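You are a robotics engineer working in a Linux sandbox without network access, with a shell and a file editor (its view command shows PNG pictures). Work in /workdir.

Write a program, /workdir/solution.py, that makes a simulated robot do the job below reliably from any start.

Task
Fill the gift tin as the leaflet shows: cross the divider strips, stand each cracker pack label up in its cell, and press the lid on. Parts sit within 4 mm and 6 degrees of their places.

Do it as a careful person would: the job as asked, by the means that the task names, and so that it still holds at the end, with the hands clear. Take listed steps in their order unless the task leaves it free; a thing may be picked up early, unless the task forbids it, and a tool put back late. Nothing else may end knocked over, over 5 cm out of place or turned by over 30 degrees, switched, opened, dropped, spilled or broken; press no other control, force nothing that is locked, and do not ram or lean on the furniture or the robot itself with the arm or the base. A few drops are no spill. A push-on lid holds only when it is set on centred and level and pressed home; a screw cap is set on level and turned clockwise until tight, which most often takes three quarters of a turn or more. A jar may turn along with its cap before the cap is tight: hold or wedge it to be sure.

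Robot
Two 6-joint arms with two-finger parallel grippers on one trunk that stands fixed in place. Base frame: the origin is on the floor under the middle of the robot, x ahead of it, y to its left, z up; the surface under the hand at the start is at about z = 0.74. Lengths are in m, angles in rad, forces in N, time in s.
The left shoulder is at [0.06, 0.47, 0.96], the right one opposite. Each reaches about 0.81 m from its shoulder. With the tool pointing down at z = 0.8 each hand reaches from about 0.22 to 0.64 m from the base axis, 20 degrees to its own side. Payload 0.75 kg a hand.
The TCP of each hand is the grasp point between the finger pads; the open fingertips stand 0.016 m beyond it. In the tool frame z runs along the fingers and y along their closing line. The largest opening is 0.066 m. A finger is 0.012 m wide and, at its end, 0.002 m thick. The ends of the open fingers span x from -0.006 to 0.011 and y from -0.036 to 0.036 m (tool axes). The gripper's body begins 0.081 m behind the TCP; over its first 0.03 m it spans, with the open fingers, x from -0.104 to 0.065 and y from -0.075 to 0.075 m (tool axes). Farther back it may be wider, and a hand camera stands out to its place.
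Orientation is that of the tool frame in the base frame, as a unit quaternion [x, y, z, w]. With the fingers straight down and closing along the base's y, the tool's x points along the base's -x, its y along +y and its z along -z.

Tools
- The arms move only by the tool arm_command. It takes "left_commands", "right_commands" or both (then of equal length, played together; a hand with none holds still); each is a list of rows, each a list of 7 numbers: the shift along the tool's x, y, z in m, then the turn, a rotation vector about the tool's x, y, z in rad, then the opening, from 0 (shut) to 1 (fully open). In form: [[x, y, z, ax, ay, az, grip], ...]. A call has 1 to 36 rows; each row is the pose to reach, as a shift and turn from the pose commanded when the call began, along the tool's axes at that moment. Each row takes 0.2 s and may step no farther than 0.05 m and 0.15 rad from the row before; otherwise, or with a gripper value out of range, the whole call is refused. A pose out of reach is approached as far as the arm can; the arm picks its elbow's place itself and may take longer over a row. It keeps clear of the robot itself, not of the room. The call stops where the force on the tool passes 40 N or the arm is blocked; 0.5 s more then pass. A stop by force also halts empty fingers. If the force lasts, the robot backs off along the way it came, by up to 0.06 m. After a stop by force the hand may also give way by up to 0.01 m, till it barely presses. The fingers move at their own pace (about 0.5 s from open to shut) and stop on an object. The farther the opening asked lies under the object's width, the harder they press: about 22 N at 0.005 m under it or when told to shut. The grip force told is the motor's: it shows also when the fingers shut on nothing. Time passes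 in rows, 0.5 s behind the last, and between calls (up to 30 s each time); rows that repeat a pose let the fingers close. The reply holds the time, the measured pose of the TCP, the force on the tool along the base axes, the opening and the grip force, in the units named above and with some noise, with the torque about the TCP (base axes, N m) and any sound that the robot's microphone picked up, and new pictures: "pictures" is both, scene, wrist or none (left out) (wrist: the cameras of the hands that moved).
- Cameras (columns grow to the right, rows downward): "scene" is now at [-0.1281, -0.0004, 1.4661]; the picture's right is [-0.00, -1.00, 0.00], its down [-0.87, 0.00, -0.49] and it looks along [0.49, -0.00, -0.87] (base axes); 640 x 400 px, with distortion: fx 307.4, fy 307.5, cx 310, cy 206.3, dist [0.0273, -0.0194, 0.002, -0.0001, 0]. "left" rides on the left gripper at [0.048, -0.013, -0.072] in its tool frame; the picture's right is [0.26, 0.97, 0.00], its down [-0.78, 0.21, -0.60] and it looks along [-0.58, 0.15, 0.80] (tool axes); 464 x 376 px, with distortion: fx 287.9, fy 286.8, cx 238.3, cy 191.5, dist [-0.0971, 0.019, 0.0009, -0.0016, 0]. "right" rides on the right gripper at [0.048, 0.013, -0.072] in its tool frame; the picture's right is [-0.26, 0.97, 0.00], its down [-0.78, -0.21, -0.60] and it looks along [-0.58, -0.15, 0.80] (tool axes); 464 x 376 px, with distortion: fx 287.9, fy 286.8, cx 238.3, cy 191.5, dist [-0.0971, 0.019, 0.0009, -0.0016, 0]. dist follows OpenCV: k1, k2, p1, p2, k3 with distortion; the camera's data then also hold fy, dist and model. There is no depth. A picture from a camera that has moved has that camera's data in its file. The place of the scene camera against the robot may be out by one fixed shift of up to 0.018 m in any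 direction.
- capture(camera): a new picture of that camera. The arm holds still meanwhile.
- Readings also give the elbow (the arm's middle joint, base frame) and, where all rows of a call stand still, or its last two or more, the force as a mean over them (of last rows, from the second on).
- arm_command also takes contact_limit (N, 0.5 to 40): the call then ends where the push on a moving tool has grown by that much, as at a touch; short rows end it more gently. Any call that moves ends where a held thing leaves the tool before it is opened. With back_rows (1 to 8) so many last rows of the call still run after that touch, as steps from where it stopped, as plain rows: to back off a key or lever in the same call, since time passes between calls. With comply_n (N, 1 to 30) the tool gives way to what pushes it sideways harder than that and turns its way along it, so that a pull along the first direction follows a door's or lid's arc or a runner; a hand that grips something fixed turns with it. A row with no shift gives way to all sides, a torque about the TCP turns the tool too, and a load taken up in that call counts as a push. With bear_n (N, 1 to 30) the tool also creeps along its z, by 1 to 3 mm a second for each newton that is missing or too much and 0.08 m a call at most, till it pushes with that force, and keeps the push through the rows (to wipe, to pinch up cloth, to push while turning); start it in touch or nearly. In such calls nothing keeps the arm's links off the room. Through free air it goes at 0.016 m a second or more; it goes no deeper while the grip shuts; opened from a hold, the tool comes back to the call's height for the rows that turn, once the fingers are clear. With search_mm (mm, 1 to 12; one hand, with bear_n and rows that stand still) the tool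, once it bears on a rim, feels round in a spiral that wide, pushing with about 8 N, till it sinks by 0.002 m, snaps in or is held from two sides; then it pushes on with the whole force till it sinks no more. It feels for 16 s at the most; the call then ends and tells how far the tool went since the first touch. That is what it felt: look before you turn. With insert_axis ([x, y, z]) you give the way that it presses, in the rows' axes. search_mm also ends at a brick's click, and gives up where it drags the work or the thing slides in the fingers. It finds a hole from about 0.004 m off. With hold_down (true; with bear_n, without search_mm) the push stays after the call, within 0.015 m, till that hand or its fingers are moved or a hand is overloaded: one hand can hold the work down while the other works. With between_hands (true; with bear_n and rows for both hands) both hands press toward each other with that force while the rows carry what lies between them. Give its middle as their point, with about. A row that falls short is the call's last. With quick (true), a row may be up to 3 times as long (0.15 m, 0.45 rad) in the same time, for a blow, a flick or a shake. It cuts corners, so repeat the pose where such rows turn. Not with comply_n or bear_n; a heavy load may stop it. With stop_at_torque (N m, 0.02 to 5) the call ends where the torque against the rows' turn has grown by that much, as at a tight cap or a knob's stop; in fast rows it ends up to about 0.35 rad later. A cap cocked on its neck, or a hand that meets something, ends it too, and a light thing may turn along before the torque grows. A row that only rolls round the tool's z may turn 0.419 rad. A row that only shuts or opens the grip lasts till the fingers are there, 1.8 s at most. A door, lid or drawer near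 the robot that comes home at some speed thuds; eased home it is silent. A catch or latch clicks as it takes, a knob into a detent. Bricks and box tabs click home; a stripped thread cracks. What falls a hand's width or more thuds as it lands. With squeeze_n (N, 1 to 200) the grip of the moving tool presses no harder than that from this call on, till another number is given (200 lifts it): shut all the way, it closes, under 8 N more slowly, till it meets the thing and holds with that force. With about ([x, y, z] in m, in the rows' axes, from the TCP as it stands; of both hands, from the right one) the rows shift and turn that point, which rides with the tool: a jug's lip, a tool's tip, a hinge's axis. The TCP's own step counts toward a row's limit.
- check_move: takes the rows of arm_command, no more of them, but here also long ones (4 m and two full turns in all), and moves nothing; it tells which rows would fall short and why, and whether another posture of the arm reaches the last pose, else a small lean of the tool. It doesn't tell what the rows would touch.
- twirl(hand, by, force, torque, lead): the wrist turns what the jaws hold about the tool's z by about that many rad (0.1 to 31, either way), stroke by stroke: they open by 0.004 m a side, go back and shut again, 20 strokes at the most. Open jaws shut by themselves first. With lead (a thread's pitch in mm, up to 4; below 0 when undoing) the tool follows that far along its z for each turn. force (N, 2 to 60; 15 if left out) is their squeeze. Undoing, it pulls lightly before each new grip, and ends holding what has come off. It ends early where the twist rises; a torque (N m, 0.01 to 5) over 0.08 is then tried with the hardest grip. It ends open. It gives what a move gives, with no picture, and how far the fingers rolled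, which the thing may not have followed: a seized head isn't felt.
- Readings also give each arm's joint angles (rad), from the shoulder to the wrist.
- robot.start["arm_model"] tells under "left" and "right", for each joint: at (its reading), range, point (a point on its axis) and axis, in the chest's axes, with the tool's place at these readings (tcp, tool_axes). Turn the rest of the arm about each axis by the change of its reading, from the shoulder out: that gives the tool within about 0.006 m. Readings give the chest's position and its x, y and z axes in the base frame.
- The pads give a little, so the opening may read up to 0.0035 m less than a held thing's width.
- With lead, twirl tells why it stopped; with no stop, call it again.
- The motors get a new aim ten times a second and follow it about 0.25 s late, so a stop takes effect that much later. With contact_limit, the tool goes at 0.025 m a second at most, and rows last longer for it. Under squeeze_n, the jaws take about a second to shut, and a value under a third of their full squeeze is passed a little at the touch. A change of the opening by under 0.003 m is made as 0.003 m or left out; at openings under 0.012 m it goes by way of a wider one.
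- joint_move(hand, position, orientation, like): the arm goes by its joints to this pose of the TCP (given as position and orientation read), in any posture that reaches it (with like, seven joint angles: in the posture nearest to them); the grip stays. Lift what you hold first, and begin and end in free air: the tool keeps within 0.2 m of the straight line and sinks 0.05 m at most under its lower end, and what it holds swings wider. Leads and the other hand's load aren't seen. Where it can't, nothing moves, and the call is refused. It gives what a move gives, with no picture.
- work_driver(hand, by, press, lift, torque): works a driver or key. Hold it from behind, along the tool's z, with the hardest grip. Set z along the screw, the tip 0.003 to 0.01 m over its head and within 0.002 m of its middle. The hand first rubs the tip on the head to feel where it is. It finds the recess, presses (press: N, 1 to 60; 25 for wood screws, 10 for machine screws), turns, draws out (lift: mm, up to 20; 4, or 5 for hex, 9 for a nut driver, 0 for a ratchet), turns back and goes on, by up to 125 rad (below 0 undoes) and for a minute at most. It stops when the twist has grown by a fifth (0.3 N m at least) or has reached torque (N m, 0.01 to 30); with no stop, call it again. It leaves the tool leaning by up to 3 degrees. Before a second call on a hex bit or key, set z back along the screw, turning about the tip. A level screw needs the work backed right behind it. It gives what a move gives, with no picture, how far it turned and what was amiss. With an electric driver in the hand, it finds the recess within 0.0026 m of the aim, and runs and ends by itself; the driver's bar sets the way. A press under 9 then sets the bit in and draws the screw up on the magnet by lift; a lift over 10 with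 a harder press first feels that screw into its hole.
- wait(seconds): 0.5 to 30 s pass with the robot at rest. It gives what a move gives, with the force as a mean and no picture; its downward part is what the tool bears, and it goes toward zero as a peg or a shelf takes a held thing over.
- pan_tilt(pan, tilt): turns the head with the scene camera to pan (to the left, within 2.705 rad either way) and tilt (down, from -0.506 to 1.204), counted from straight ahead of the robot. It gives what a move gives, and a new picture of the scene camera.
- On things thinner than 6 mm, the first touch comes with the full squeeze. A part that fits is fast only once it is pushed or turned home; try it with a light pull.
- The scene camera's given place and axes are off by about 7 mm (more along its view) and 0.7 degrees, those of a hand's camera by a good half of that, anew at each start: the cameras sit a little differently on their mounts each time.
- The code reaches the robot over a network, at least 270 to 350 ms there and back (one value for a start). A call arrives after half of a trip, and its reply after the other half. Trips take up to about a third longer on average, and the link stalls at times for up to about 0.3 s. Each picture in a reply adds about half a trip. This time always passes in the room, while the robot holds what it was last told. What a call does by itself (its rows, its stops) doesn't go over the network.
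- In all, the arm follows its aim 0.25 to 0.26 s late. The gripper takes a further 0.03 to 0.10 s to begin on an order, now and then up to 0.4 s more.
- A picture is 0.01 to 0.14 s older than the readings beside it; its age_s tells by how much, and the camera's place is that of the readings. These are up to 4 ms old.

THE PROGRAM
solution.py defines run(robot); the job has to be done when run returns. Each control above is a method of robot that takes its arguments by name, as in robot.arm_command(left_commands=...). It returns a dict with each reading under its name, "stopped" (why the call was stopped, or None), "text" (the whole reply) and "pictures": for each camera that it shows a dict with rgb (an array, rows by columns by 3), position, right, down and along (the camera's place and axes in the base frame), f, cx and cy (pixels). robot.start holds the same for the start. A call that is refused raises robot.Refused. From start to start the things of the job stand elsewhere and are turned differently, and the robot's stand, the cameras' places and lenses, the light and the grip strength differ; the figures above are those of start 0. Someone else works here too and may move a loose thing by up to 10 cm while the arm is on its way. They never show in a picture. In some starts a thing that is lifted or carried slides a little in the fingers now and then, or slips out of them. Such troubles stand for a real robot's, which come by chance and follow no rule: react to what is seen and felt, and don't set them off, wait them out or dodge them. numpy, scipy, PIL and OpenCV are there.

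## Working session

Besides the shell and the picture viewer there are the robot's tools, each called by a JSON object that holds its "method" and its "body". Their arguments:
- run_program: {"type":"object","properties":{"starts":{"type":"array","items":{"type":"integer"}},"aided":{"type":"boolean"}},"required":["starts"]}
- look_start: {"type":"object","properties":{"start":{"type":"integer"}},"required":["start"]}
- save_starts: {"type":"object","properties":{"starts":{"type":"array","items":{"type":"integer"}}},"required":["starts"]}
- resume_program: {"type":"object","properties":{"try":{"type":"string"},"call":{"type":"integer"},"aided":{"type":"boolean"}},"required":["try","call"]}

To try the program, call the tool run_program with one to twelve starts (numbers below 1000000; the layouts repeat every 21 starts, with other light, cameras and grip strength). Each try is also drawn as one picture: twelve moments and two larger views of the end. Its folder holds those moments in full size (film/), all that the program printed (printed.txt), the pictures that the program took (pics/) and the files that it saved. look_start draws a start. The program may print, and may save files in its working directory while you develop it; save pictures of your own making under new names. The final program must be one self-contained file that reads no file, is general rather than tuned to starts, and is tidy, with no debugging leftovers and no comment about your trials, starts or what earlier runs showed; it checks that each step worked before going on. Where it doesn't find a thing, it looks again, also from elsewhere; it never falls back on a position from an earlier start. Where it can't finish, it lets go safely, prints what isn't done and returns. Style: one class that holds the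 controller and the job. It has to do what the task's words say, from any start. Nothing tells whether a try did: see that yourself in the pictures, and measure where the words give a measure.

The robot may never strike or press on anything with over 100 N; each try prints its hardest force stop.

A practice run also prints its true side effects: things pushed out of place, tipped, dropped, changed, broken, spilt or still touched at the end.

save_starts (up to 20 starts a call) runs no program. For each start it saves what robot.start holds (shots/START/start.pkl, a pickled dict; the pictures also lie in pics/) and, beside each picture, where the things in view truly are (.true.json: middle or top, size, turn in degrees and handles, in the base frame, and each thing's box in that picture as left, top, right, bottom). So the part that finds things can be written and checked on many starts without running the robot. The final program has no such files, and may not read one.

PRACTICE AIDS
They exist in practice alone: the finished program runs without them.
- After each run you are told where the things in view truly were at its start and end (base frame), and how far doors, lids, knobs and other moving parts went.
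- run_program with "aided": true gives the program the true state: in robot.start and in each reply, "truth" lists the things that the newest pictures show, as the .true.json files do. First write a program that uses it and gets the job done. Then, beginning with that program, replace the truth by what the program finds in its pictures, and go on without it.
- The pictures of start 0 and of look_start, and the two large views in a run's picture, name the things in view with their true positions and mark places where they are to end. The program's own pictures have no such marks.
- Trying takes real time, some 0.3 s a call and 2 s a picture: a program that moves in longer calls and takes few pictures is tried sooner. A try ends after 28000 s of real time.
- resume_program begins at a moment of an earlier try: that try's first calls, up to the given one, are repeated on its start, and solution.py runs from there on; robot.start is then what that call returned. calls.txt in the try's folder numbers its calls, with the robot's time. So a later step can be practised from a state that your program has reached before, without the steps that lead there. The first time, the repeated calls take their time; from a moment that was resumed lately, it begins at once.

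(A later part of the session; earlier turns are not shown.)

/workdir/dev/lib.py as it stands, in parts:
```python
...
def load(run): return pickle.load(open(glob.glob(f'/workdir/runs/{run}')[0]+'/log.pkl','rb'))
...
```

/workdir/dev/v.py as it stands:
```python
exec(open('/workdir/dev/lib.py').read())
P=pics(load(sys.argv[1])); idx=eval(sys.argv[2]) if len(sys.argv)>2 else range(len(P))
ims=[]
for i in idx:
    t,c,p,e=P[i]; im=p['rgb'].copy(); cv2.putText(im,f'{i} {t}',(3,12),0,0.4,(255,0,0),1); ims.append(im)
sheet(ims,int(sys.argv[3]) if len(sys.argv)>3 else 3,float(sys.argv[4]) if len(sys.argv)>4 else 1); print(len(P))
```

{"method": "run_program", "body": {"starts": [5], "aided": true}}

```text
start 5: the program ran to its end; ended at 238 s after 72 calls; force stops 0; side effects: none; picture: runs/018_start5/film.png
truly, at the start (base frame, m): gift tin middle [0.378, -0.005, 0.772], turned -93.0 degrees; divider strip middle [0.52, -0.135, 0.765], turned 4.0 degrees; divider strip middle [0.522, -0.169, 0.765], turned 4.0 degrees; divider strip middle [0.524, -0.203, 0.765], turned 4.0 degrees; divider strip middle [0.526, -0.237, 0.765], turned 4.0 degrees; seaweed cracker pack middle [0.597, -0.071, 0.767], turned -61.0 degrees; soy cracker pack middle [0.527, 0.188, 0.767], turned 48.0 degrees; soy cracker pack middle [0.34, 0.201, 0.767], turned 139.0 degrees; soy cracker pack middle [0.433, 0.182, 0.767], turned 23.0 degrees; seaweed cracker pack middle [0.386, 0.294, 0.767], turned -110.0 degrees; shrimp cracker pack middle [0.52, 0.103, 0.767], turned 107.0 degrees; seaweed cracker pack middle [0.712, 0.239, 0.767], turned 156.0 degrees; seaweed cracker pack middle [0.648, 0.132, 0.767], turned -179.0 degrees; soy cracker pack middle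 [0.631, 0.282, 0.767], turned 13.0 degrees; tin lid middle [0.392, -0.387, 0.794], turned -61.0 degrees; scorched heating bar middle [0.53, 0.505, 0.758], turned 0.0 degrees
truly, at the end (base frame, m): gift tin middle [0.296, 0.01, 0.772], turned -90.0 degrees; divider strip middle [0.52, -0.135, 0.765], turned 4.0 degrees; divider strip middle [0.522, -0.169, 0.765], turned 4.0 degrees; divider strip middle [0.524, -0.203, 0.765], turned 4.0 degrees; divider strip middle [0.526, -0.237, 0.765], turned 4.0 degrees; seaweed cracker pack middle [0.597, -0.071, 0.767], turned -61.0 degrees; soy cracker pack middle [0.34, 0.201, 0.767], turned 139.0 degrees; soy cracker pack middle [0.433, 0.182, 0.767], turned 23.0 degrees; seaweed cracker pack middle [0.386, 0.294, 0.767], turned -110.0 degrees; shrimp cracker pack middle [0.52, 0.103, 0.767], turned 107.0 degrees; seaweed cracker pack middle [0.712, 0.239, 0.767], turned 156.0 degrees; seaweed cracker pack middle [0.648, 0.132, 0.767], turned -179.0 degrees; tin lid middle [0.295, 0.012, 0.805], turned -90.0 degrees; strip rack middle [0.523, -0.186, 0.749], turned -86.0 degrees; lid block middle [0.392, -0.387, 0.77], turned -61.0 degrees
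laid [([0.296, 0.01, 0.772], -90.0, 0), ([0.295, 0.012, 0.805], -90.0, 4)]
!! 72 swing  ['right hand out of reach, approached as far as the arm can: row 23 (row 23: the arm would meet the other arm; short by 0.013 m and 0.017 rad)']
Traceback (most recent call last):
RuntimeError: the right arm was stopped

calls 73 pics 22
```

```bash
cd /workdir && cat > dev/notes.py <<'E'
exec(open('/workdir/dev/lib.py').read())
N=pickle.load(open(glob.glob(f'/workdir/runs/{sys.argv[1]}')[0]+'/notes.pkl','rb')); lo,hi=(int(a) for a in (sys.argv[2:4] or (0,9999)))
for i,tag,name,cam,what,f,d in N:
    if lo<=i<=hi: print(i,tag.split('/')[-1],cam,what,'FAIL' if f is None else f'{f.share:.2f} n{len(f.hits)}','' if d is None else (d*1000).round(1))
E
python3 dev/notes.py 018_start5; python3 dev/v.py 018_start5 "range(16,22)" 3 1
```

```text
4 look_over scene tin 0.86 n161 
4 look_over scene rack 0.99 n116 
4 look_over scene lid 0.90 n136 
6 study_tin left tin 0.98 n132 
9 study_tin left tin 0.88 n143 
12 study_tin right tin 1.00 n128 
15 study_tin right tin 0.73 n131 
18 study_tin left tin 0.99 n127 
31 study_tin left tin 0.93 n126 
34 study_tin left tin 0.92 n134 
37 study_tin right tin 0.90 n124 
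40 study_tin right tin 0.86 n127 
43 take_lid right lid 0.99 n121 
45 take_lid right lid 0.92 n77 
51 lay_lid scene right 1.00 n121 [ 0.8  0.2 -1.3 -2.1  8.7 -6.5]
53 watch_tin left tin 0.91 n159 
56 lay_lid left right 0.86 n93 [-0.5 -1.2  2.3  5.6  1.8  0.1]
61 lay_lid left right 0.87 n106 [ 0.1 -0.3 -1.   0.3 -4.7  0.2]
22
```

View /workdir/tmp/a.png

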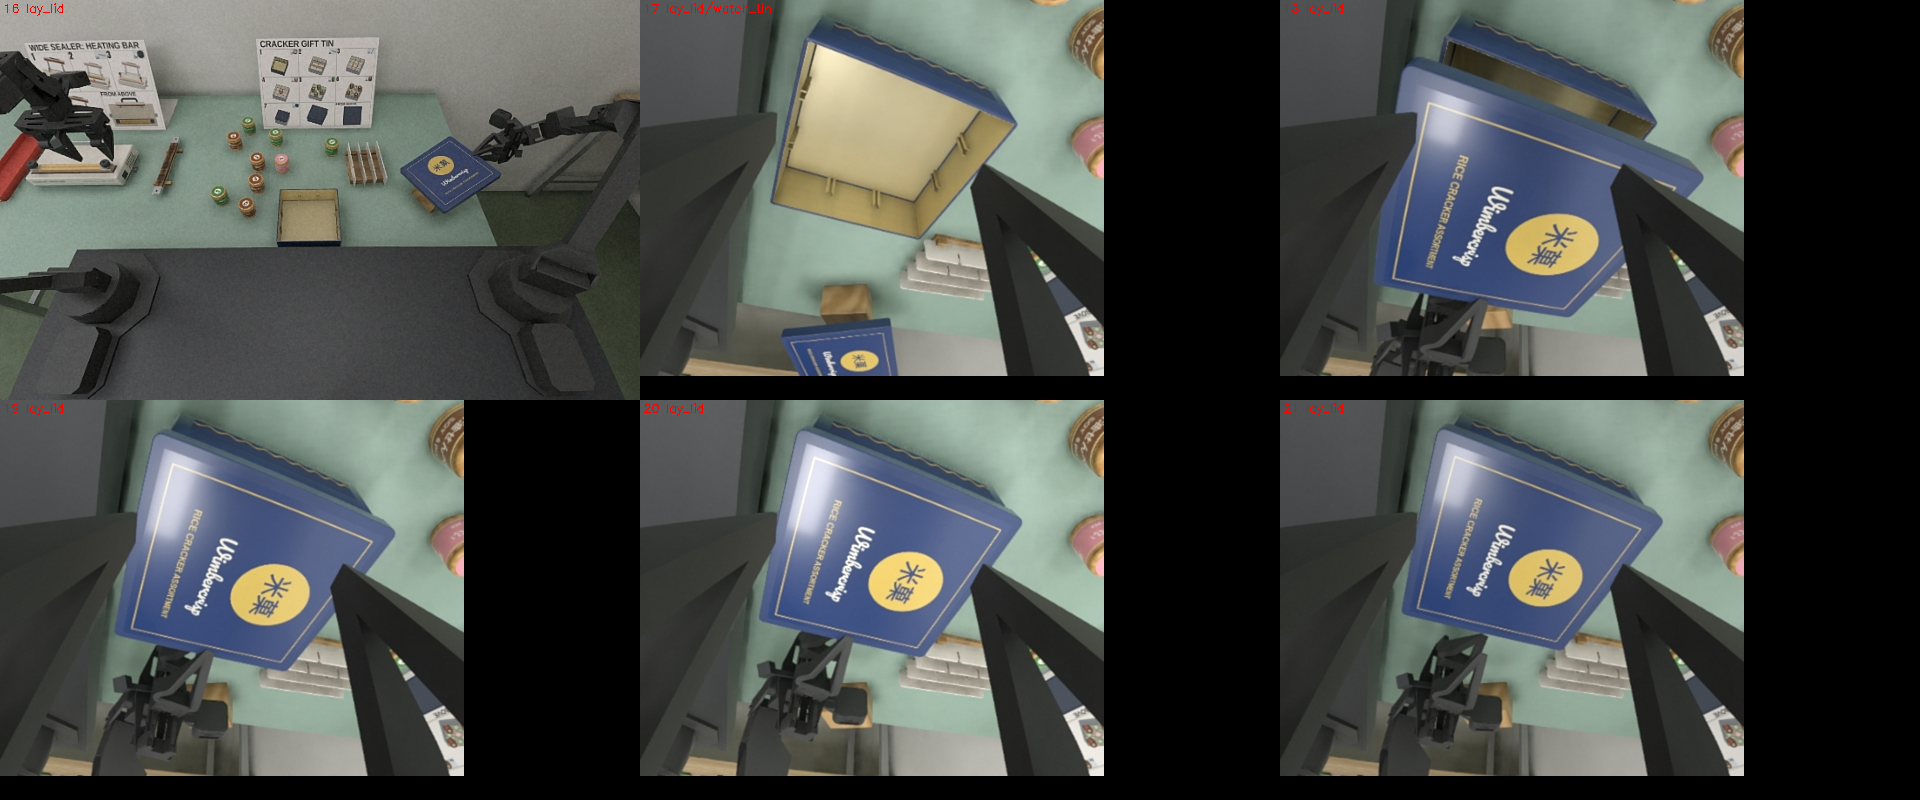

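```bash
cd /workdir && wc -l src/*.py && cat src/a_geometry.py src/b_vision.py
```

```text
  200 src/a_geometry.py
  170 src/b_vision.py
  131 src/c_models.py
  111 src/c_survey.py
  320 src/d_core.py
  221 src/e_plan.py
  349 src/f_job.py
 1502 total
"""Fills the gift tin: crossed divider strips, nine cracker packs, then the lid."""
from functools import cache
from itertools import product
from types import SimpleNamespace as Record

import cv2
import numpy as np
from numpy.linalg import inv, norm
from scipy.ndimage import gaussian_filter1d
from scipy.optimize import least_squares
from scipy.spatial.transform import Rotation

# The robot. Lengths are in m, angles in rad.
HANDS = ("left", "right")
SIDE = {"left": -1, "right": 1}
SHOULDER = {"left": np.array([0.06, 0.47, 0.96]), "right": np.array([0.06, -0.47, 0.96])}
UPPER_ARM, FOREARM, HAND, ELBOW_BEND = 0.30594, 0.3, 0.2, 0.1974
LOWEST = np.array([-2.95, -1.7, 0.42, -2.95, -1.79, -2.95])
HIGHEST = np.array([2.95, 1.19, 3.0, 2.95, 2.16, 2.95])
WIDEST = 0.066
X, Y, Z = np.eye(3)


def unit(v):
    return np.asarray(v, float) / norm(v)


def turn(axis, angle=1.0):
    return cv2.Rodrigues(np.asarray(axis, float) * angle)[0]


def frame(rotation=np.eye(3), position=(0, 0, 0)):
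    pose = np.eye(4)
    pose[:3, :3], pose[:3, 3] = rotation, position
    return pose


def shift(offset):
    return frame(position=offset)


def twist(vector):
    return frame(turn(vector[3:]), vector[:3])


def untwist(pose):
    return np.r_[pose[:3, 3], Rotation.from_matrix(pose[:3, :3]).as_rotvec()]


def carry(pose, points):
    return np.asarray(points) @ pose[:3, :3].T + pose[:3, 3]


def adjoint(pose):
    """Carries a small twist from the frame `pose` into the frame that it is given in."""
    rotation = pose[:3, :3]
    return np.block([[rotation, np.cross(pose[:3, 3], rotation.T).T], [np.zeros((3, 3)), rotation]])


def scatter(position, angle):
    """The covariance of a pose with these standard deviations."""
    return np.diag(np.r_[np.broadcast_to(position, 3), np.broadcast_to(angle, 3)] ** 2)


def upright(position, yaw):
    return frame(turn(Z, yaw), position)


def yaw_of(pose):
    return np.arctan2(pose[1, 0], pose[0, 0])


def axes(along, closing):
    """The tool's axes with the fingers pointing `along` and closing as near to `closing` as they can."""
    z = unit(along)
    y = unit(closing - z * (z @ closing))
    return np.column_stack([np.cross(y, z), y, z])


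def wrap(angle, period=2 * np.pi):
    return (angle + period / 2) % period - period / 2


def eased(rows):
    """Shares of a way, for about so many even rows, that start and end gently."""
    steps = np.minimum(1, 0.3 * 1.7 ** np.minimum(np.arange(int(rows) + 4), np.arange(int(rows) + 4)[::-1]).clip(0, 5))
    return np.cumsum(steps) / steps.sum()


def links(hand, q):
    """The pose of the tool at joint angles q, with each joint's axis and a point on it."""
    s, shoulder = SIDE[hand], SHOULDER[hand]
    waist = turn(Z, s * q[0])
    elbow = shoulder + UPPER_ARM * waist @ turn(Y, q[1] + ELBOW_BEND)[:, 2]
    forearm = waist @ turn(Y, q[1] + q[2])
    wrist = elbow + FOREARM * forearm[:, 2]
    rolled = forearm @ turn(Z, s * q[3])
    tool = rolled @ turn(Y, q[4]) @ turn(Z, s * q[5])
    joint_axes = [s * Z, waist[:, 1], waist[:, 1], s * forearm[:, 2], rolled[:, 1], s * tool[:, 2]]
    pivots = [shoulder, shoulder, elbow, wrist, wrist, wrist]
    return frame(tool, wrist + HAND * tool[:, 2]), np.array(joint_axes), np.array(pivots)


def jacobian(hand, q):
    pose, joint_axes, pivots = links(hand, q)
    return np.hstack([np.cross(joint_axes, pose[:3, 3] - pivots), joint_axes]).T


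def weight_torques(hand, q):
    """What the arm's own weight loads each joint with, in N m."""
    pose, joint_axes, pivots = links(hand, q)
    masses = [(0.8, (pivots[1] + pivots[2]) / 2, 2), (0.73, (pivots[2] + pivots[3]) / 2, 3),
              (0.85, pivots[3] + 0.09 * pose[:3, 2], 6)]
    torques = np.zeros(6)
    for mass, centre, joints in masses:
        torques[:joints] += (np.cross(centre - pivots, -9.81 * mass * Z) * joint_axes).sum(1)[:joints]
    return torques


def joints_for(hand, pose, near=None):
    """Joint angles that put the tool at `pose`, with the wrist bent as at `near`; None if out of reach."""
    s = SIDE[hand]
    wrist = pose[:3, 3] - HAND * pose[:3, 2] - SHOULDER[hand]
    span = norm(wrist)
    if not 0.15 < span < UPPER_ARM + FOREARM:
        return None
    heading = np.arctan2(wrist[1], wrist[0])
    bend = np.pi - np.arccos((UPPER_ARM ** 2 + FOREARM ** 2 - span ** 2) / (2 * UPPER_ARM * FOREARM))
    raised = np.arctan2(norm(wrist[:2]), wrist[2]) - np.arccos(
        (UPPER_ARM ** 2 + span ** 2 - FOREARM ** 2) / (2 * UPPER_ARM * span))
    rest = (turn(Z, heading) @ turn(Y, raised + bend)).T @ pose[:3, :3]
    roll, pitch = np.arctan2(rest[1, 2], rest[0, 2]), np.arccos(np.clip(rest[2, 2], -1, 1))
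    if abs(wrap(roll - (0 if near is None else s * near[3]))) > np.pi / 2:
        roll, pitch = wrap(roll + np.pi), -pitch
    rest = (turn(Z, roll) @ turn(Y, pitch)).T @ rest
    return np.array([s * heading, raised - ELBOW_BEND, bend + ELBOW_BEND, s * roll, pitch,
                     s * np.arctan2(rest[1, 0], rest[0, 0])])


def within_limits(q, margin=0.0):
    return q is not None and bool(np.all((q >= LOWEST + margin) & (q <= HIGHEST - margin)))


def camera_mount(hand):
    """Where the hand's camera is built to sit, in the tool frame."""
    s = SIDE[hand]
    along = unit([-0.576, -0.153 * s, 0.803])
    down = unit(np.cross(along, [-0.2566 * s, 0.9665, 0]))
    return frame(np.column_stack([np.cross(down, along), down, along]), [0.0483, 0.0129 * s, -0.0724])


def hand_parts(opening):
    """Points on the outside of the fingers, the rail, the camera, the motor and the wrist, in the tool frame."""
    fingers = []
    for back in (0, 0.003, 0.006, 0.009, 0.012, 0.016, 0.02, 0.025, 0.031, 0.038, 0.046, 0.055, 0.065):
        near, far = 0.008 + 0.24 * back, -0.003 - 0.34 * back
        fingers += [[x, side * (opening / 2 + y), 0.016 - back] for x in (far, (far + near) / 2, near)
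                    for y in (0, 0.0025 + 0.41 * back) for side in (1, -1)]
    blocks = [((-0.03, 0, 0.03), np.linspace(-0.075, 0.075, 7), (-0.075, -0.105)),
              ((0.045, 0.066), (-0.03, 0, 0.03), (-0.066, -0.095)),
              ((-0.06, -0.082, -0.104), (-0.022, 0.022), (-0.083, -0.13)),
              ((-0.04, 0, 0.04), (-0.04, 0, 0.04), (-0.14, -0.18, -0.22))]
    return [np.array(fingers)] + [np.array(list(product(*block))) for block in blocks]


@cache
def hand_points(opening):
    return np.vstack(hand_parts(opening))


def pinch(pose, lean):
    """The tool's pose that pinches the origin of `pose` from above, across its y, the fingers leaning toward its x."""
    return pose @ frame(turn(Y, -lean) @ axes(-Z, Y)) @ shift([-0.0025, 0, -0.011])


def raised(pose, height):
    return shift(height * Z) @ pose


def hover(pose):
    """Where the tool waits and looks before it goes down to `pose`."""
    return shift(0.045 * Z - 0.04 * pose[:3, 2]) @ pose


def between(start, end, shares):
    """Poses on the straight line from `start` to `end`."""
    change = untwist(inv(start) @ end)
    return [start @ twist(change * share) for share in shares]


def strain(joints):
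    """How awkward these joint angles are: near a limit, or with the wrist nearly straight."""
    q = np.atleast_2d(joints)
    room = np.minimum(q - LOWEST, HIGHEST - q).min()
    return 2 * max(0, 0.2 - room) + 2 * max(0, 0.4 - np.abs(q[:, 4]).min())


def require(condition, setback):
    if not condition:
        raise RuntimeError(setback)


def view_of(picture):
    stated = np.column_stack([picture["right"], picture["down"], picture["along"]])
    return Record(rgb=picture["rgb"].astype(np.float32), dist=np.array(picture["dist"], float),
                  focal=np.array([picture["f"], picture["fy"]]), centre=np.array([picture["cx"], picture["cy"]]),
                  stated=frame(Rotation.from_matrix(stated).as_matrix(), picture["position"]), hidden=[])


def project(view, points):
    """The pixels of points given in the camera's frame."""
    depth = np.maximum(points[..., 2], 1e-3)
    x, y = points[..., 0] / depth, points[..., 1] / depth
    k1, k2, p1, p2, k3 = view.dist
    r = np.minimum(x * x + y * y, 2.0)
    gain = 1 + r * (k1 + r * (k2 + r * k3))
    return np.stack([x * gain + 2 * p1 * x * y + p2 * (r + 2 * x * x),
                     y * gain + 2 * p2 * x * y + p1 * (r + 2 * y * y)], -1) * view.focal + view.centre


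def rays(view, pixels):
    target = np.asarray(pixels, float)
    found = np.concatenate([(target - view.centre) / view.focal, np.ones_like(target[..., :1])], -1)
    for _ in range(6):
        found[..., :2] += (target - project(view, found)) / view.focal
    return found


def sample(image, pixels):
    grid = np.asarray(pixels, np.float32)
    flat = grid.reshape(-1, grid.shape[-2], 2)
    found = cv2.remap(image, flat, None, cv2.INTER_LINEAR, borderMode=cv2.BORDER_REPLICATE)
    return found.reshape(grid.shape[:-1] + image.shape[2:])


def in_sight(view, points, margin=4):
    """Which points (camera frame) lie in the picture and are not hidden."""
    pixels = project(view, points)
    size = np.array(view.rgb.shape[1::-1])
    seen = np.all((pixels > margin) & (pixels < size - 1 - margin), -1) & (points[..., 2] > 0.01)
    directions = points / norm(points, axis=-1, keepdims=True)
    for wedge in view.hidden:
        seen &= ~np.all(directions @ wedge.T > -margin / view.focal[0], -1)
    return seen


def shadow(points):
    """The planes through the camera that bound what these points (camera frame) hide."""
    flat = points[:, :2] / np.maximum(points[:, 2:], 0.01)
    corners = cv2.convexHull(flat.astype(np.float32))[:, 0]
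    corners = np.column_stack([corners, np.ones(len(corners))])
    planes = np.cross(corners, np.roll(corners, 1, 0))
    return planes / norm(planes, axis=1, keepdims=True) * np.sign(planes @ corners.mean(0))[:, None]


def edge(start, end, toward, contrast, line=False, spacing=0.007):
    """Points of a straight edge: a step up in `contrast` on the `toward` side, or a thin line that stands out in it."""
    start, end = np.asarray(start, float), np.asarray(end, float)
    count = max(2, int(round(norm(end - start) / spacing)))
    points = start + np.outer((np.arange(count) + 0.5) / count, end - start)
    return np.hstack([points, np.tile(np.r_[unit(end - start), unit(toward), contrast, line], (count, 1))])


def ring(radius, contrast, count):
    """Points of a level circle with a step up in `contrast` on its outside."""
    out = np.array([turn(Z, angle) @ X for angle in np.arange(count) * 2 * np.pi / count])
    return np.hstack([radius * out, np.cross(Z, out), out, np.tile(np.r_[contrast, 0], (count, 1))])


def moved(pose, edges):
    found = edges.copy()
    found[:, :9] = (edges[:, :9].reshape(-1, 3, 3) @ pose[:3, :3].T).reshape(-1, 9)
    found[:, :3] += pose[:3, 3]
    return found


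def profiles(view, pose, model, reach):
    """How well the picture answers each visible model point at half-pixel offsets across its edge."""
    edges = model(inv(pose)[:3, 3])
    edges = edges[in_sight(view, carry(pose, edges[:, :3]))]
    if len(edges) < 6:
        return None
    placed = moved(pose, edges)
    points = placed[:, :3]
    pixels = project(view, points)
    tangent = project(view, points + 1e-4 * placed[:, 3:6]) - pixels
    normal = tangent[:, ::-1] * [1, -1] / norm(tangent, axis=1, keepdims=True)
    normal *= np.where(((project(view, points + 1e-4 * placed[:, 6:9]) - pixels) * normal).sum(1) < 0, -1, 1)[:, None]
    offsets = np.arange(-reach - 4, reach + 4.1, 0.5)
    across = pixels[:, None] + offsets[None, :, None] * normal[:, None]
    shade = (sample(view.rgb, across) * edges[:, None, 9:12]).sum(2)
    step = 6 * gaussian_filter1d(shade, 2, order=1, mode="nearest")
    line = -24 * gaussian_filter1d(shade, 2.4, order=2, mode="nearest")
    line -= 0.5 * np.abs(np.roll(shade, 6, 1) - np.roll(shade, -6, 1))
    answer = np.where(edges[:, 12:] > 0, line, step)
    answer[~in_sight(view, rays(view, across[:, ::4]), 3).repeat(4, 1)[:, :len(offsets)]] = 0
    slopes = [((project(view, carry(pose @ twist(1e-5 * e), edges[:, :3])) - pixels) * normal).sum(1) / 1e-5
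              for e in np.eye(6)]
    sharp = np.where(edges[:, 12:] > 0, -24 * gaussian_filter1d(shade, 2.4, order=2, mode="nearest"), step)
    return Record(edges=edges, answer=answer[:, 8:-8], sharp=sharp[:, 8:-8], slopes=np.array(slopes).T, reach=reach)


def best_draws(found, spread, count=3):
    """Searches the whole spread for the pose changes that bring most model points onto answers."""
    random = np.random.default_rng(0)
    root = np.linalg.cholesky(spread + 1e-14 * np.eye(6))
    rows = np.arange(len(found.edges))
    merit = np.tanh(np.maximum(found.answer, 0) / 25).astype(np.float32)

    def scores(draws, width):
        table = np.pad(cv2.blur(cv2.dilate(merit, np.ones((1, width))), (width, 1)), ((0, 0), (1, 1)))
        table -= 0.7 * table.mean(1, keepdims=True)
        cells = np.rint(2 * (draws @ (found.slopes @ root).T + found.reach) + 1).astype(int)
        return table[rows, np.clip(cells, 0, table.shape[1] - 1)].sum(1) - 0.4 * (draws ** 2).sum(1)

    gains = found.slopes @ root
    jitter = np.linalg.cholesky(inv(gains.T @ gains / len(rows) + 40 * np.eye(6)))
    draws = random.normal(size=(12000, 6)) * 1.2
    seeds = []
    for draw in draws[np.argsort(-scores(draws, 11))[:400]]:
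        if len(seeds) < 24 and all(np.sqrt(np.mean((gains @ (draw - seed)) ** 2)) > 4 for seed in seeds):
            seeds.append(draw)
    seeds = np.array(seeds)
    for width, size in ((11, 1.5), (9, 1.2), (7, 1.0), (5, 0.7), (5, 0.5), (3, 0.3)):
        draws = seeds[:, None] + size * random.normal(size=(len(seeds), 120, 6)) @ jitter.T
        draws[:, 0] = seeds
        marks = scores(draws.reshape(-1, 6), width).reshape(len(seeds), -1)
        seeds = draws[np.arange(len(seeds)), marks.argmax(1)]
    chosen = []
    for seed in seeds[np.argsort(-marks.max(1))]:
        if all(np.sqrt(np.mean((gains @ (seed - other)) ** 2)) > 2 for other in chosen):
            chosen.append(seed)
    return [root @ seed for seed in chosen[:count]]


def snap(view, pose, model, guess, spread, reaches=(8, 5, 3, 2)):
    """Pulls the model from `pose` onto the nearest edges; `guess` and `spread` are what was known before."""
    prior = inv(spread + 1e-14 * np.eye(6))
    for reach in reaches:
        found = profiles(view, pose, model, reach)
        if found is None:
            return None
        rows, nearness = np.arange(len(found.edges)), np.exp(-np.linspace(-1, 1, found.answer.shape[1]) ** 2)
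        peak = np.clip((found.answer * nearness).argmax(1), 2, found.answer.shape[1] - 3)
        peak += np.array([found.sharp[rows, peak + k] for k in (-1, 0, 1)]).argmax(0) - 1
        before, top, after = (found.sharp[rows, peak + k] for k in (-1, 0, 1))
        clear = (found.answer[rows, peak] > 7) & (top >= np.maximum(before, after))
        gaps = (peak + 0.5 * (before - after) / np.minimum(before - 2 * top + after, -1e-6)) / 2 - reach
        change, away = np.zeros(6), untwist(inv(guess) @ pose)
        for width in np.geomspace(reach, max(0.35, reach / 8), 6):
            weights = clear / (1 + ((gaps - found.slopes @ change) / width) ** 2) ** 2
            information = found.slopes.T @ (found.slopes * weights[:, None]) / 0.5 ** 2
            change = np.linalg.solve(information + prior, found.slopes.T @ (weights * gaps) / 0.5 ** 2 - prior @ away)
        pose = pose @ twist(change)
    hits = clear & (np.abs(gaps - found.slopes @ change) < 1.0)
    away = untwist(inv(guess) @ pose)
    return Record(pose=pose, information=information, hits=hits, edges=found.edges, share=hits.mean(),
                  merit=hits.sum() - 0.3 * (~hits).sum() - 0.4 * away @ prior @ away,
                  misses=(gaps - found.slopes @ change))


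def fit_model(view, guess, model, spread):
    """The pose (camera frame) at which the model's edges lie best on the picture, searched around `guess`."""
    found = profiles(view, guess, model, 2)
    if found is None:
        return None
    reach = int(np.clip(3 * np.sqrt(((found.slopes @ spread) * found.slopes).sum(1).max()), 6, 70))
    starts = [guess @ twist(change) for change in best_draws(profiles(view, guess, model, reach), spread)]
    fits = [snap(view, start, model, guess, spread) for start in starts]
    return max(filter(None, fits), key=lambda fit: fit.merit, default=None)
```

```bash
cd /workdir && cat src/c_models.py src/c_survey.py
```

```text
# The things of the job.
TABLE = 0.74
TIN_OUTER, TIN_INNER, TIN_HEIGHT, TIN_FLOOR = 0.08875, 0.08675, 0.064, 0.004
LID_HALF, LID_HEIGHT, LID_BORDER = 0.093, 0.017, 0.078
QUARTERS = [frame(turn(Z, k * np.pi / 2)) for k in range(4)]
BRIGHT, WARM = np.array([0.5, 0.4, 0.1]), np.array([0.7, 0.3, -0.6])
FINGER = np.array([[15.28, 17.29, -20], [7.83, 2.46, 16], [6.5, 0, 16.5], [-2.17, 0, 16.5], [-18.38, 4.38, -30]]) / 1000
SEAM = [0.08525, 0.0063]


def finger_edges(opening):
    """The outline of both fingers as their own camera sees it, in the tool frame."""
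    found = []
    for side in (1, -1):
        p = (FINGER + [0, opening / 2, 0]) * [1, side, 1]
        found += [edge(p[1] + 0.06 * (p[0] - p[1]), p[0], X, BRIGHT, spacing=0.002),
                  edge(p[2] - 0.002 * X, p[3] + 0.002 * X, Z, BRIGHT, spacing=0.001),
                  edge(p[3] + 0.06 * (p[4] - p[3]), p[4], -X, BRIGHT, spacing=0.0025)]
    return np.vstack(found)


def finger_wedges(mount, opening):
    """For each finger, the planes through the camera that bound it."""
    wedges = []
    for side in (1, -1):
        p = carry(inv(mount), (FINGER + [0, opening / 2, 0]) * [1, side, 1])
        planes = np.cross(p[:-1], p[1:])
        wedges.append(planes / norm(planes, axis=1, keepdims=True) * np.sign(planes @ p.mean(0))[:, None])
    return wedges


TIN_OUTLINE = np.array([quarter[:3, :3] @ [TIN_OUTER, y * TIN_OUTER, 0] for quarter in QUARTERS for y in np.linspace(-1, 1, 25)])


def seen_over_rim(points, eye):
    crossing = points + (eye - points) * ((TIN_HEIGHT - points[:, 2:]) / (eye[2] - points[:, 2:]))
    return np.abs(crossing[:, :2]).max(1) < TIN_INNER - 0.003


def tin_edges(eye, floor=True):
    """The tin's edges that show from `eye`; its frame lies in the middle of its underside."""
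    found, end = [], 0.082
    for quarter in QUARTERS:
        def across(x, z, *kind, span=(-end, end)):
            return moved(quarter, edge([x, span[0], z], [x, span[1], z], *kind))
        if eye @ quarter[:3, 0] < TIN_INNER - 0.012:
            found.append(across((TIN_INNER + TIN_OUTER) / 2, TIN_HEIGHT, X, -BRIGHT, True))
        elif eye @ quarter[:3, 0] > TIN_OUTER + 0.012:
            found += [across(TIN_INNER, TIN_HEIGHT, -X, WARM), across(TIN_OUTER, 0.001, X, BRIGHT)]
        else:
            found.append(across(TIN_OUTER, TIN_HEIGHT * (eye @ quarter[:3, 0] < TIN_OUTER), X, BRIGHT))
        if floor:
            seam = np.vstack([across(*SEAM, X, -BRIGHT, True, span=span)
                              for span in ((-end, -0.038), (-0.021, 0.021), (0.038, end))])
            found.append(seam[seen_over_rim(seam[:, :3], eye)])
    return np.vstack(found)


def lid_edges(eye):
    """The lid's edges that show from `eye`; its frame lies in the middle of its top."""
    found = []
    for quarter in QUARTERS:
        drop = -LID_HEIGHT if eye @ quarter[:3, 0] > LID_HALF else 0
        found += [moved(quarter, edge([LID_BORDER, -0.076, 0], [LID_BORDER, 0.076, 0], X, WARM, True)),
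                  moved(quarter, edge([LID_HALF, -0.084, drop], [LID_HALF, 0.084, drop], X, BRIGHT, spacing=0.014))]
    return np.vstack(found)


STRIP_HALF, STRIP_HEIGHT, RACK_PITCH, RACK_TOP = 0.086, 0.034, 0.034, 0.042


def rack_edges(eye, strips=range(4)):
    """The top edges of the strips that stand in the rack; its frame lies on the table, x along the strips."""
    found = []
    for k in strips:
        y = (1.5 - k) * RACK_PITCH
        found.append(edge([-0.08, y, RACK_TOP], [0.08, y, RACK_TOP], Y, BRIGHT, True))
        for end in (-1, 1):
            found.append(edge([end * STRIP_HALF, y, 0.016], [end * STRIP_HALF, y, 0.036], -end * X, np.array([1.2, -0.6, 0.3])))
    return np.vstack(found)


def strip_edges(eye):
    """The outline of a strip against a darker ground; its frame lies in the middle of its top edge."""
    side = 0.001 * np.sign(eye[1])
    found = [edge([-0.08, y, z], [0.08, y, z], toward, BRIGHT, spacing=0.005)
             for y, z, toward in ((-side, 0, -Z), (side, -STRIP_HEIGHT, Z))]
    found += [edge([end * STRIP_HALF, 0, -0.005], [end * STRIP_HALF, 0, -0.029], -end * X, BRIGHT, spacing=0.002)
              for end in (-1, 1)]
    return np.vstack(found)


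CELL = 0.0586
SEATS = [QUARTERS[int(k < 2)] @ shift([0, (-1) ** k * CELL / 2, TIN_FLOOR + STRIP_HEIGHT]) for k in range(4)]
CELLS = {"shrimp": [(0, 0)], "seaweed": [(1, 0), (0, 1), (0, -1), (-1, 0)], "soy": [(1, 1), (1, -1), (-1, 1), (-1, -1)]}
PACK_RADIUS, PACK_HEIGHT, LABEL_RADIUS, PATCH_RADIUS = 0.0245, 0.054, 0.0105, 0.0198

# Colours as multiples of the table's.
GREEN = np.array([140, 157, 140], np.float32)
FLAVOURS = {"shrimp": (1.55, 1.08, 1.2), "seaweed": (0.67, 0.9, 0.61), "soy": (1.03, 0.6, 0.46)}
PRINT, LABEL, CRACKER = (1.22, 1.03, 1.05), (1.58, 1.37, 1.42), (1.35, 1.0, 0.76)


def pack_edges(flavour):
    """The rings on a pack's top; its frame lies in their middle."""
    rings = np.vstack([ring(LABEL_RADIUS, unit(np.subtract(FLAVOURS[flavour], LABEL)), 24),
                       ring(PATCH_RADIUS, unit(np.subtract(CRACKER, FLAVOURS[flavour])), 48)])
    return lambda eye: rings


def box_points(half_x, half_y, height):
    return np.array(list(product((-half_x, 0, half_x), (-half_y, 0, half_y), (0, -height))))


SHAPES = {"strip": box_points(STRIP_HALF, 0.001, STRIP_HEIGHT), "lid": box_points(LID_HALF, LID_HALF, LID_HEIGHT),
          "pack": np.vstack([ring(PACK_RADIUS, Z, 12)[:, :3] - depth * Z for depth in (0, PACK_HEIGHT)])}


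def lid_hold(slant, flip, pitch):
    """The tool's pose (lid's frame) at the edge on its x, one finger on the top, the other 7 mm in under the skirt."""
    along, up = turn(Y, -pitch) @ -X, turn(Y, -pitch) @ Z
    gap = LID_HEIGHT / np.cos(pitch) + 0.007 * np.tan(pitch)
    return upright([LID_HALF, 0, -LID_HEIGHT], slant) @ frame(axes(along, flip * up), up * gap / 2 - 0.009 * along)


def lid_hooked(quarter, slope, overshoot=0.0, height=0.0):
    """The lid's pose (tin's frame) with the side at `quarter` lifted and the far side down over the rim."""
    hinge = shift([-TIN_OUTER - overshoot, 0, TIN_HEIGHT + 0.003 + height])
    return QUARTERS[quarter] @ hinge @ frame(turn(Y, -slope)) @ shift([TIN_OUTER, 0, 0])


SHADES = {"table": (0.93, 0.93, 0.93), "navy": (0.4, 0.42, 0.66), "gold": (1.16, 0.94, 0.76), "card": (1.2, 1.03, 1.11),
          "wood": (0.85, 0.6, 0.45), "dark": (0.4, 0.35, 0.38), "leaf": (0.6, 0.8, 0.55)}


def tints(view):
    """The picture in multiples of the table's colour."""
    pixels = view.rgb[::3, ::3].reshape(-1, 3)
    red, green, blue = pixels.T
    table = pixels[(green > 1.04 * red) & (green < 1.35 * red) & (blue > 0.8 * green) & (blue < green) & (green > 70)]
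    return view.rgb / (np.median(table, 0) if len(table) > 300 else GREEN)


def whiteness(view):
    """The view with pale card made bright and all that is coloured made dark."""
    colours = tints(view) * GREEN
    white = 2 * colours.min(2, keepdims=True) - colours.max(2, keepdims=True)
    return Record(**{**vars(view), "rgb": white.repeat(3, 2)})


def level_grid(centre, half, cell, height):
    steps = [np.arange(-round(extent / cell), round(extent / cell) + 1) * cell for extent in np.broadcast_to(half, 2)]
    x, y = np.meshgrid(centre[0] + steps[0], centre[1] + steps[1], indexing="ij")
    return np.stack([x, y, np.full_like(x, height)], -1)


def peaks(scores, grid, least, apart):
    """The highest places of a map, best first, each at least `apart` from those before it."""
    scores, found = scores.copy(), []
    while scores.max() > least and len(found) < 12:
        best = np.unravel_index(scores.argmax(), scores.shape)
        found.append((float(scores[best]), best))
        scores[norm(grid - grid[best], axis=-1) < apart] = -np.inf
    return found


def label_scores(image, flavour, cell, blur):
    """How much each place of a top-down picture looks like the middle of a pack's top."""
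    steps = np.arange(-0.03, 0.0301, cell)
    radius = np.hypot(*np.meshgrid(steps, steps))
    rings = np.array([PRINT, LABEL, FLAVOURS[flavour], CRACKER, (1, 1, 1)], np.float32)
    pattern = cv2.GaussianBlur(rings[np.digitize(radius, [0.0048, LABEL_RADIUS, PATCH_RADIUS, 0.0235])], (0, 0), blur / cell)
    mask = (radius < 0.0225).astype(np.float32) / np.sum(radius < 0.0225)
    colour = (pattern * mask[..., None]).sum((0, 1))
    pattern = pattern - colour
    mean = cv2.filter2D(image, -1, mask)
    variance = (cv2.filter2D(image ** 2, -1, mask) - mean ** 2).sum(2)
    match = sum(cv2.filter2D(image[..., c], -1, pattern[..., c] * mask) for c in range(3))
    match /= np.sqrt(np.maximum(variance, 0.01) * (pattern ** 2 * mask[..., None]).sum())
    hue = norm(mean / np.maximum(mean.mean(2, keepdims=True), 0.1) - colour / colour.mean(), axis=2)
    return match - 2 * np.maximum(hue - 0.06, 0)


def find_packs(view, camera, centre, half, height, least=0.58):
    """The packs whose tops lie at this height, within `half` of `centre`, best first."""
    cell, blur = (0.0015, 0.002) if view.camera == "scene" else (0.001, 0.001)
    grid = level_grid(centre, np.add(half, 0.025), cell, height)
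    points = carry(inv(camera), grid)
    image = sample(tints(view), project(view, points))
    scores = np.array([label_scores(image, flavour, cell, blur) for flavour in FLAVOURS])
    best = np.where(in_sight(view, points, 0) & np.all(np.abs(grid - centre)[..., :2] <= half, -1), scores.max(0), -1)
    return [Record(flavour=list(FLAVOURS)[scores[:, i, j].argmax()], top=grid[i, j], score=score)
            for score, (i, j) in peaks(best, grid, least, 0.042)]


def shade_shares(image):
    """For each pixel, how far it belongs to each of the SHADES."""
    def features(colour):
        brightness = np.maximum(colour.mean(-1, keepdims=True), 0.05)
        return np.concatenate([colour / brightness, 0.15 * np.log(brightness)], -1)
    gaps = ((features(image)[..., None, :] - features(np.array(list(SHADES.values()), np.float32))) ** 2).sum(-1)
    weights = np.exp((gaps.min(-1, keepdims=True) - gaps) / 0.004)
    return weights / weights.sum(-1, keepdims=True)


def square(x, y):
    return np.maximum(np.abs(x), np.abs(y))


# What each thing looks like from the head: (height, where in its own frame, weights of the shades there).
LOOKS = {
    "tin": [(TIN_HEIGHT, lambda x, y: square(x, y) < 0.082, {"gold": 0.4, "card": 0.2, "wood": 0.2, "leaf": 0.2, "navy": -0.6}),
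            (0.052, lambda x, y: (abs(x + TIN_OUTER) < 0.003) & (abs(y) < 0.088), {"navy": 0.25}),
            (0.022, lambda x, y: (abs(x + TIN_OUTER) < 0.003) & (abs(y) < 0.088), {"navy": 0.15}),
            (TIN_HEIGHT, lambda x, y: (abs(square(x, y) - 0.099) < 0.006) & (x > -0.08), {"table": 0.2})],
    "lid": [(0.056, lambda x, y: abs(square(x, y) - 0.075) < 0.02, {"navy": 1.0}),
            (0.056, lambda x, y: (abs(square(x, y) - 0.105) < 0.008) & (x > -0.08), {"navy": -0.5})],
    "rack": [(0.01, lambda x, y: (abs(x) < 0.07) & (abs(y) < 0.06), {"wood": 0.9, "card": 0.2, "gold": 0.3}),
             (0.03, lambda x, y: (abs(x) < STRIP_HALF) & (abs(abs(abs(y) - RACK_PITCH) - RACK_PITCH / 2) < 0.003),
              {"card": 0.5, "table": -0.2}),
             (0.0, lambda x, y: abs(np.maximum(abs(x) - 0.105, abs(y) - 0.08)) < 0.008, {"table": 0.2})],
}
BENCH_MIDDLE, BENCH_HALF = np.array([0.48, -0.02, 0]), np.array([0.31, 0.6])


def outlines(view, camera, thing):
    """Rough poses at which the thing may stand on the table, best first."""
    cell, image = 0.004, shade_shares(tints(view))
    x, y = np.moveaxis(level_grid((0, 0), 0.16, cell, 0)[..., :2], -1, 0)
    yaws = np.arange(-1, 1, 0.05) * np.pi / 2 if thing == "rack" else np.arange(-1, 1, 0.08) * np.pi / 4
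    scores = 0
    for height, where, weights in LOOKS[thing]:
        grid = level_grid(BENCH_MIDDLE, BENCH_HALF, cell, TABLE + height)
        shaded = image @ np.array([weights.get(shade, 0) for shade in SHADES], np.float32)
        shaded = sample(shaded, project(view, carry(inv(camera), grid)))
        masks = [where(x * np.cos(yaw) + y * np.sin(yaw), y * np.cos(yaw) - x * np.sin(yaw)) for yaw in yaws]
        scores += np.array([cv2.filter2D(shaded, -1, mask / mask.sum(), borderType=cv2.BORDER_CONSTANT) for mask in masks])
    found = peaks(scores.max(0), grid, max(0.3, 0.75 * scores.max()), 0.03)[:3]
    return [upright([*grid[i, j, :2], TABLE + 0.063 * (thing == "lid")], yaws[scores[:, i, j].argmax()])
            for _, (i, j) in found]
```

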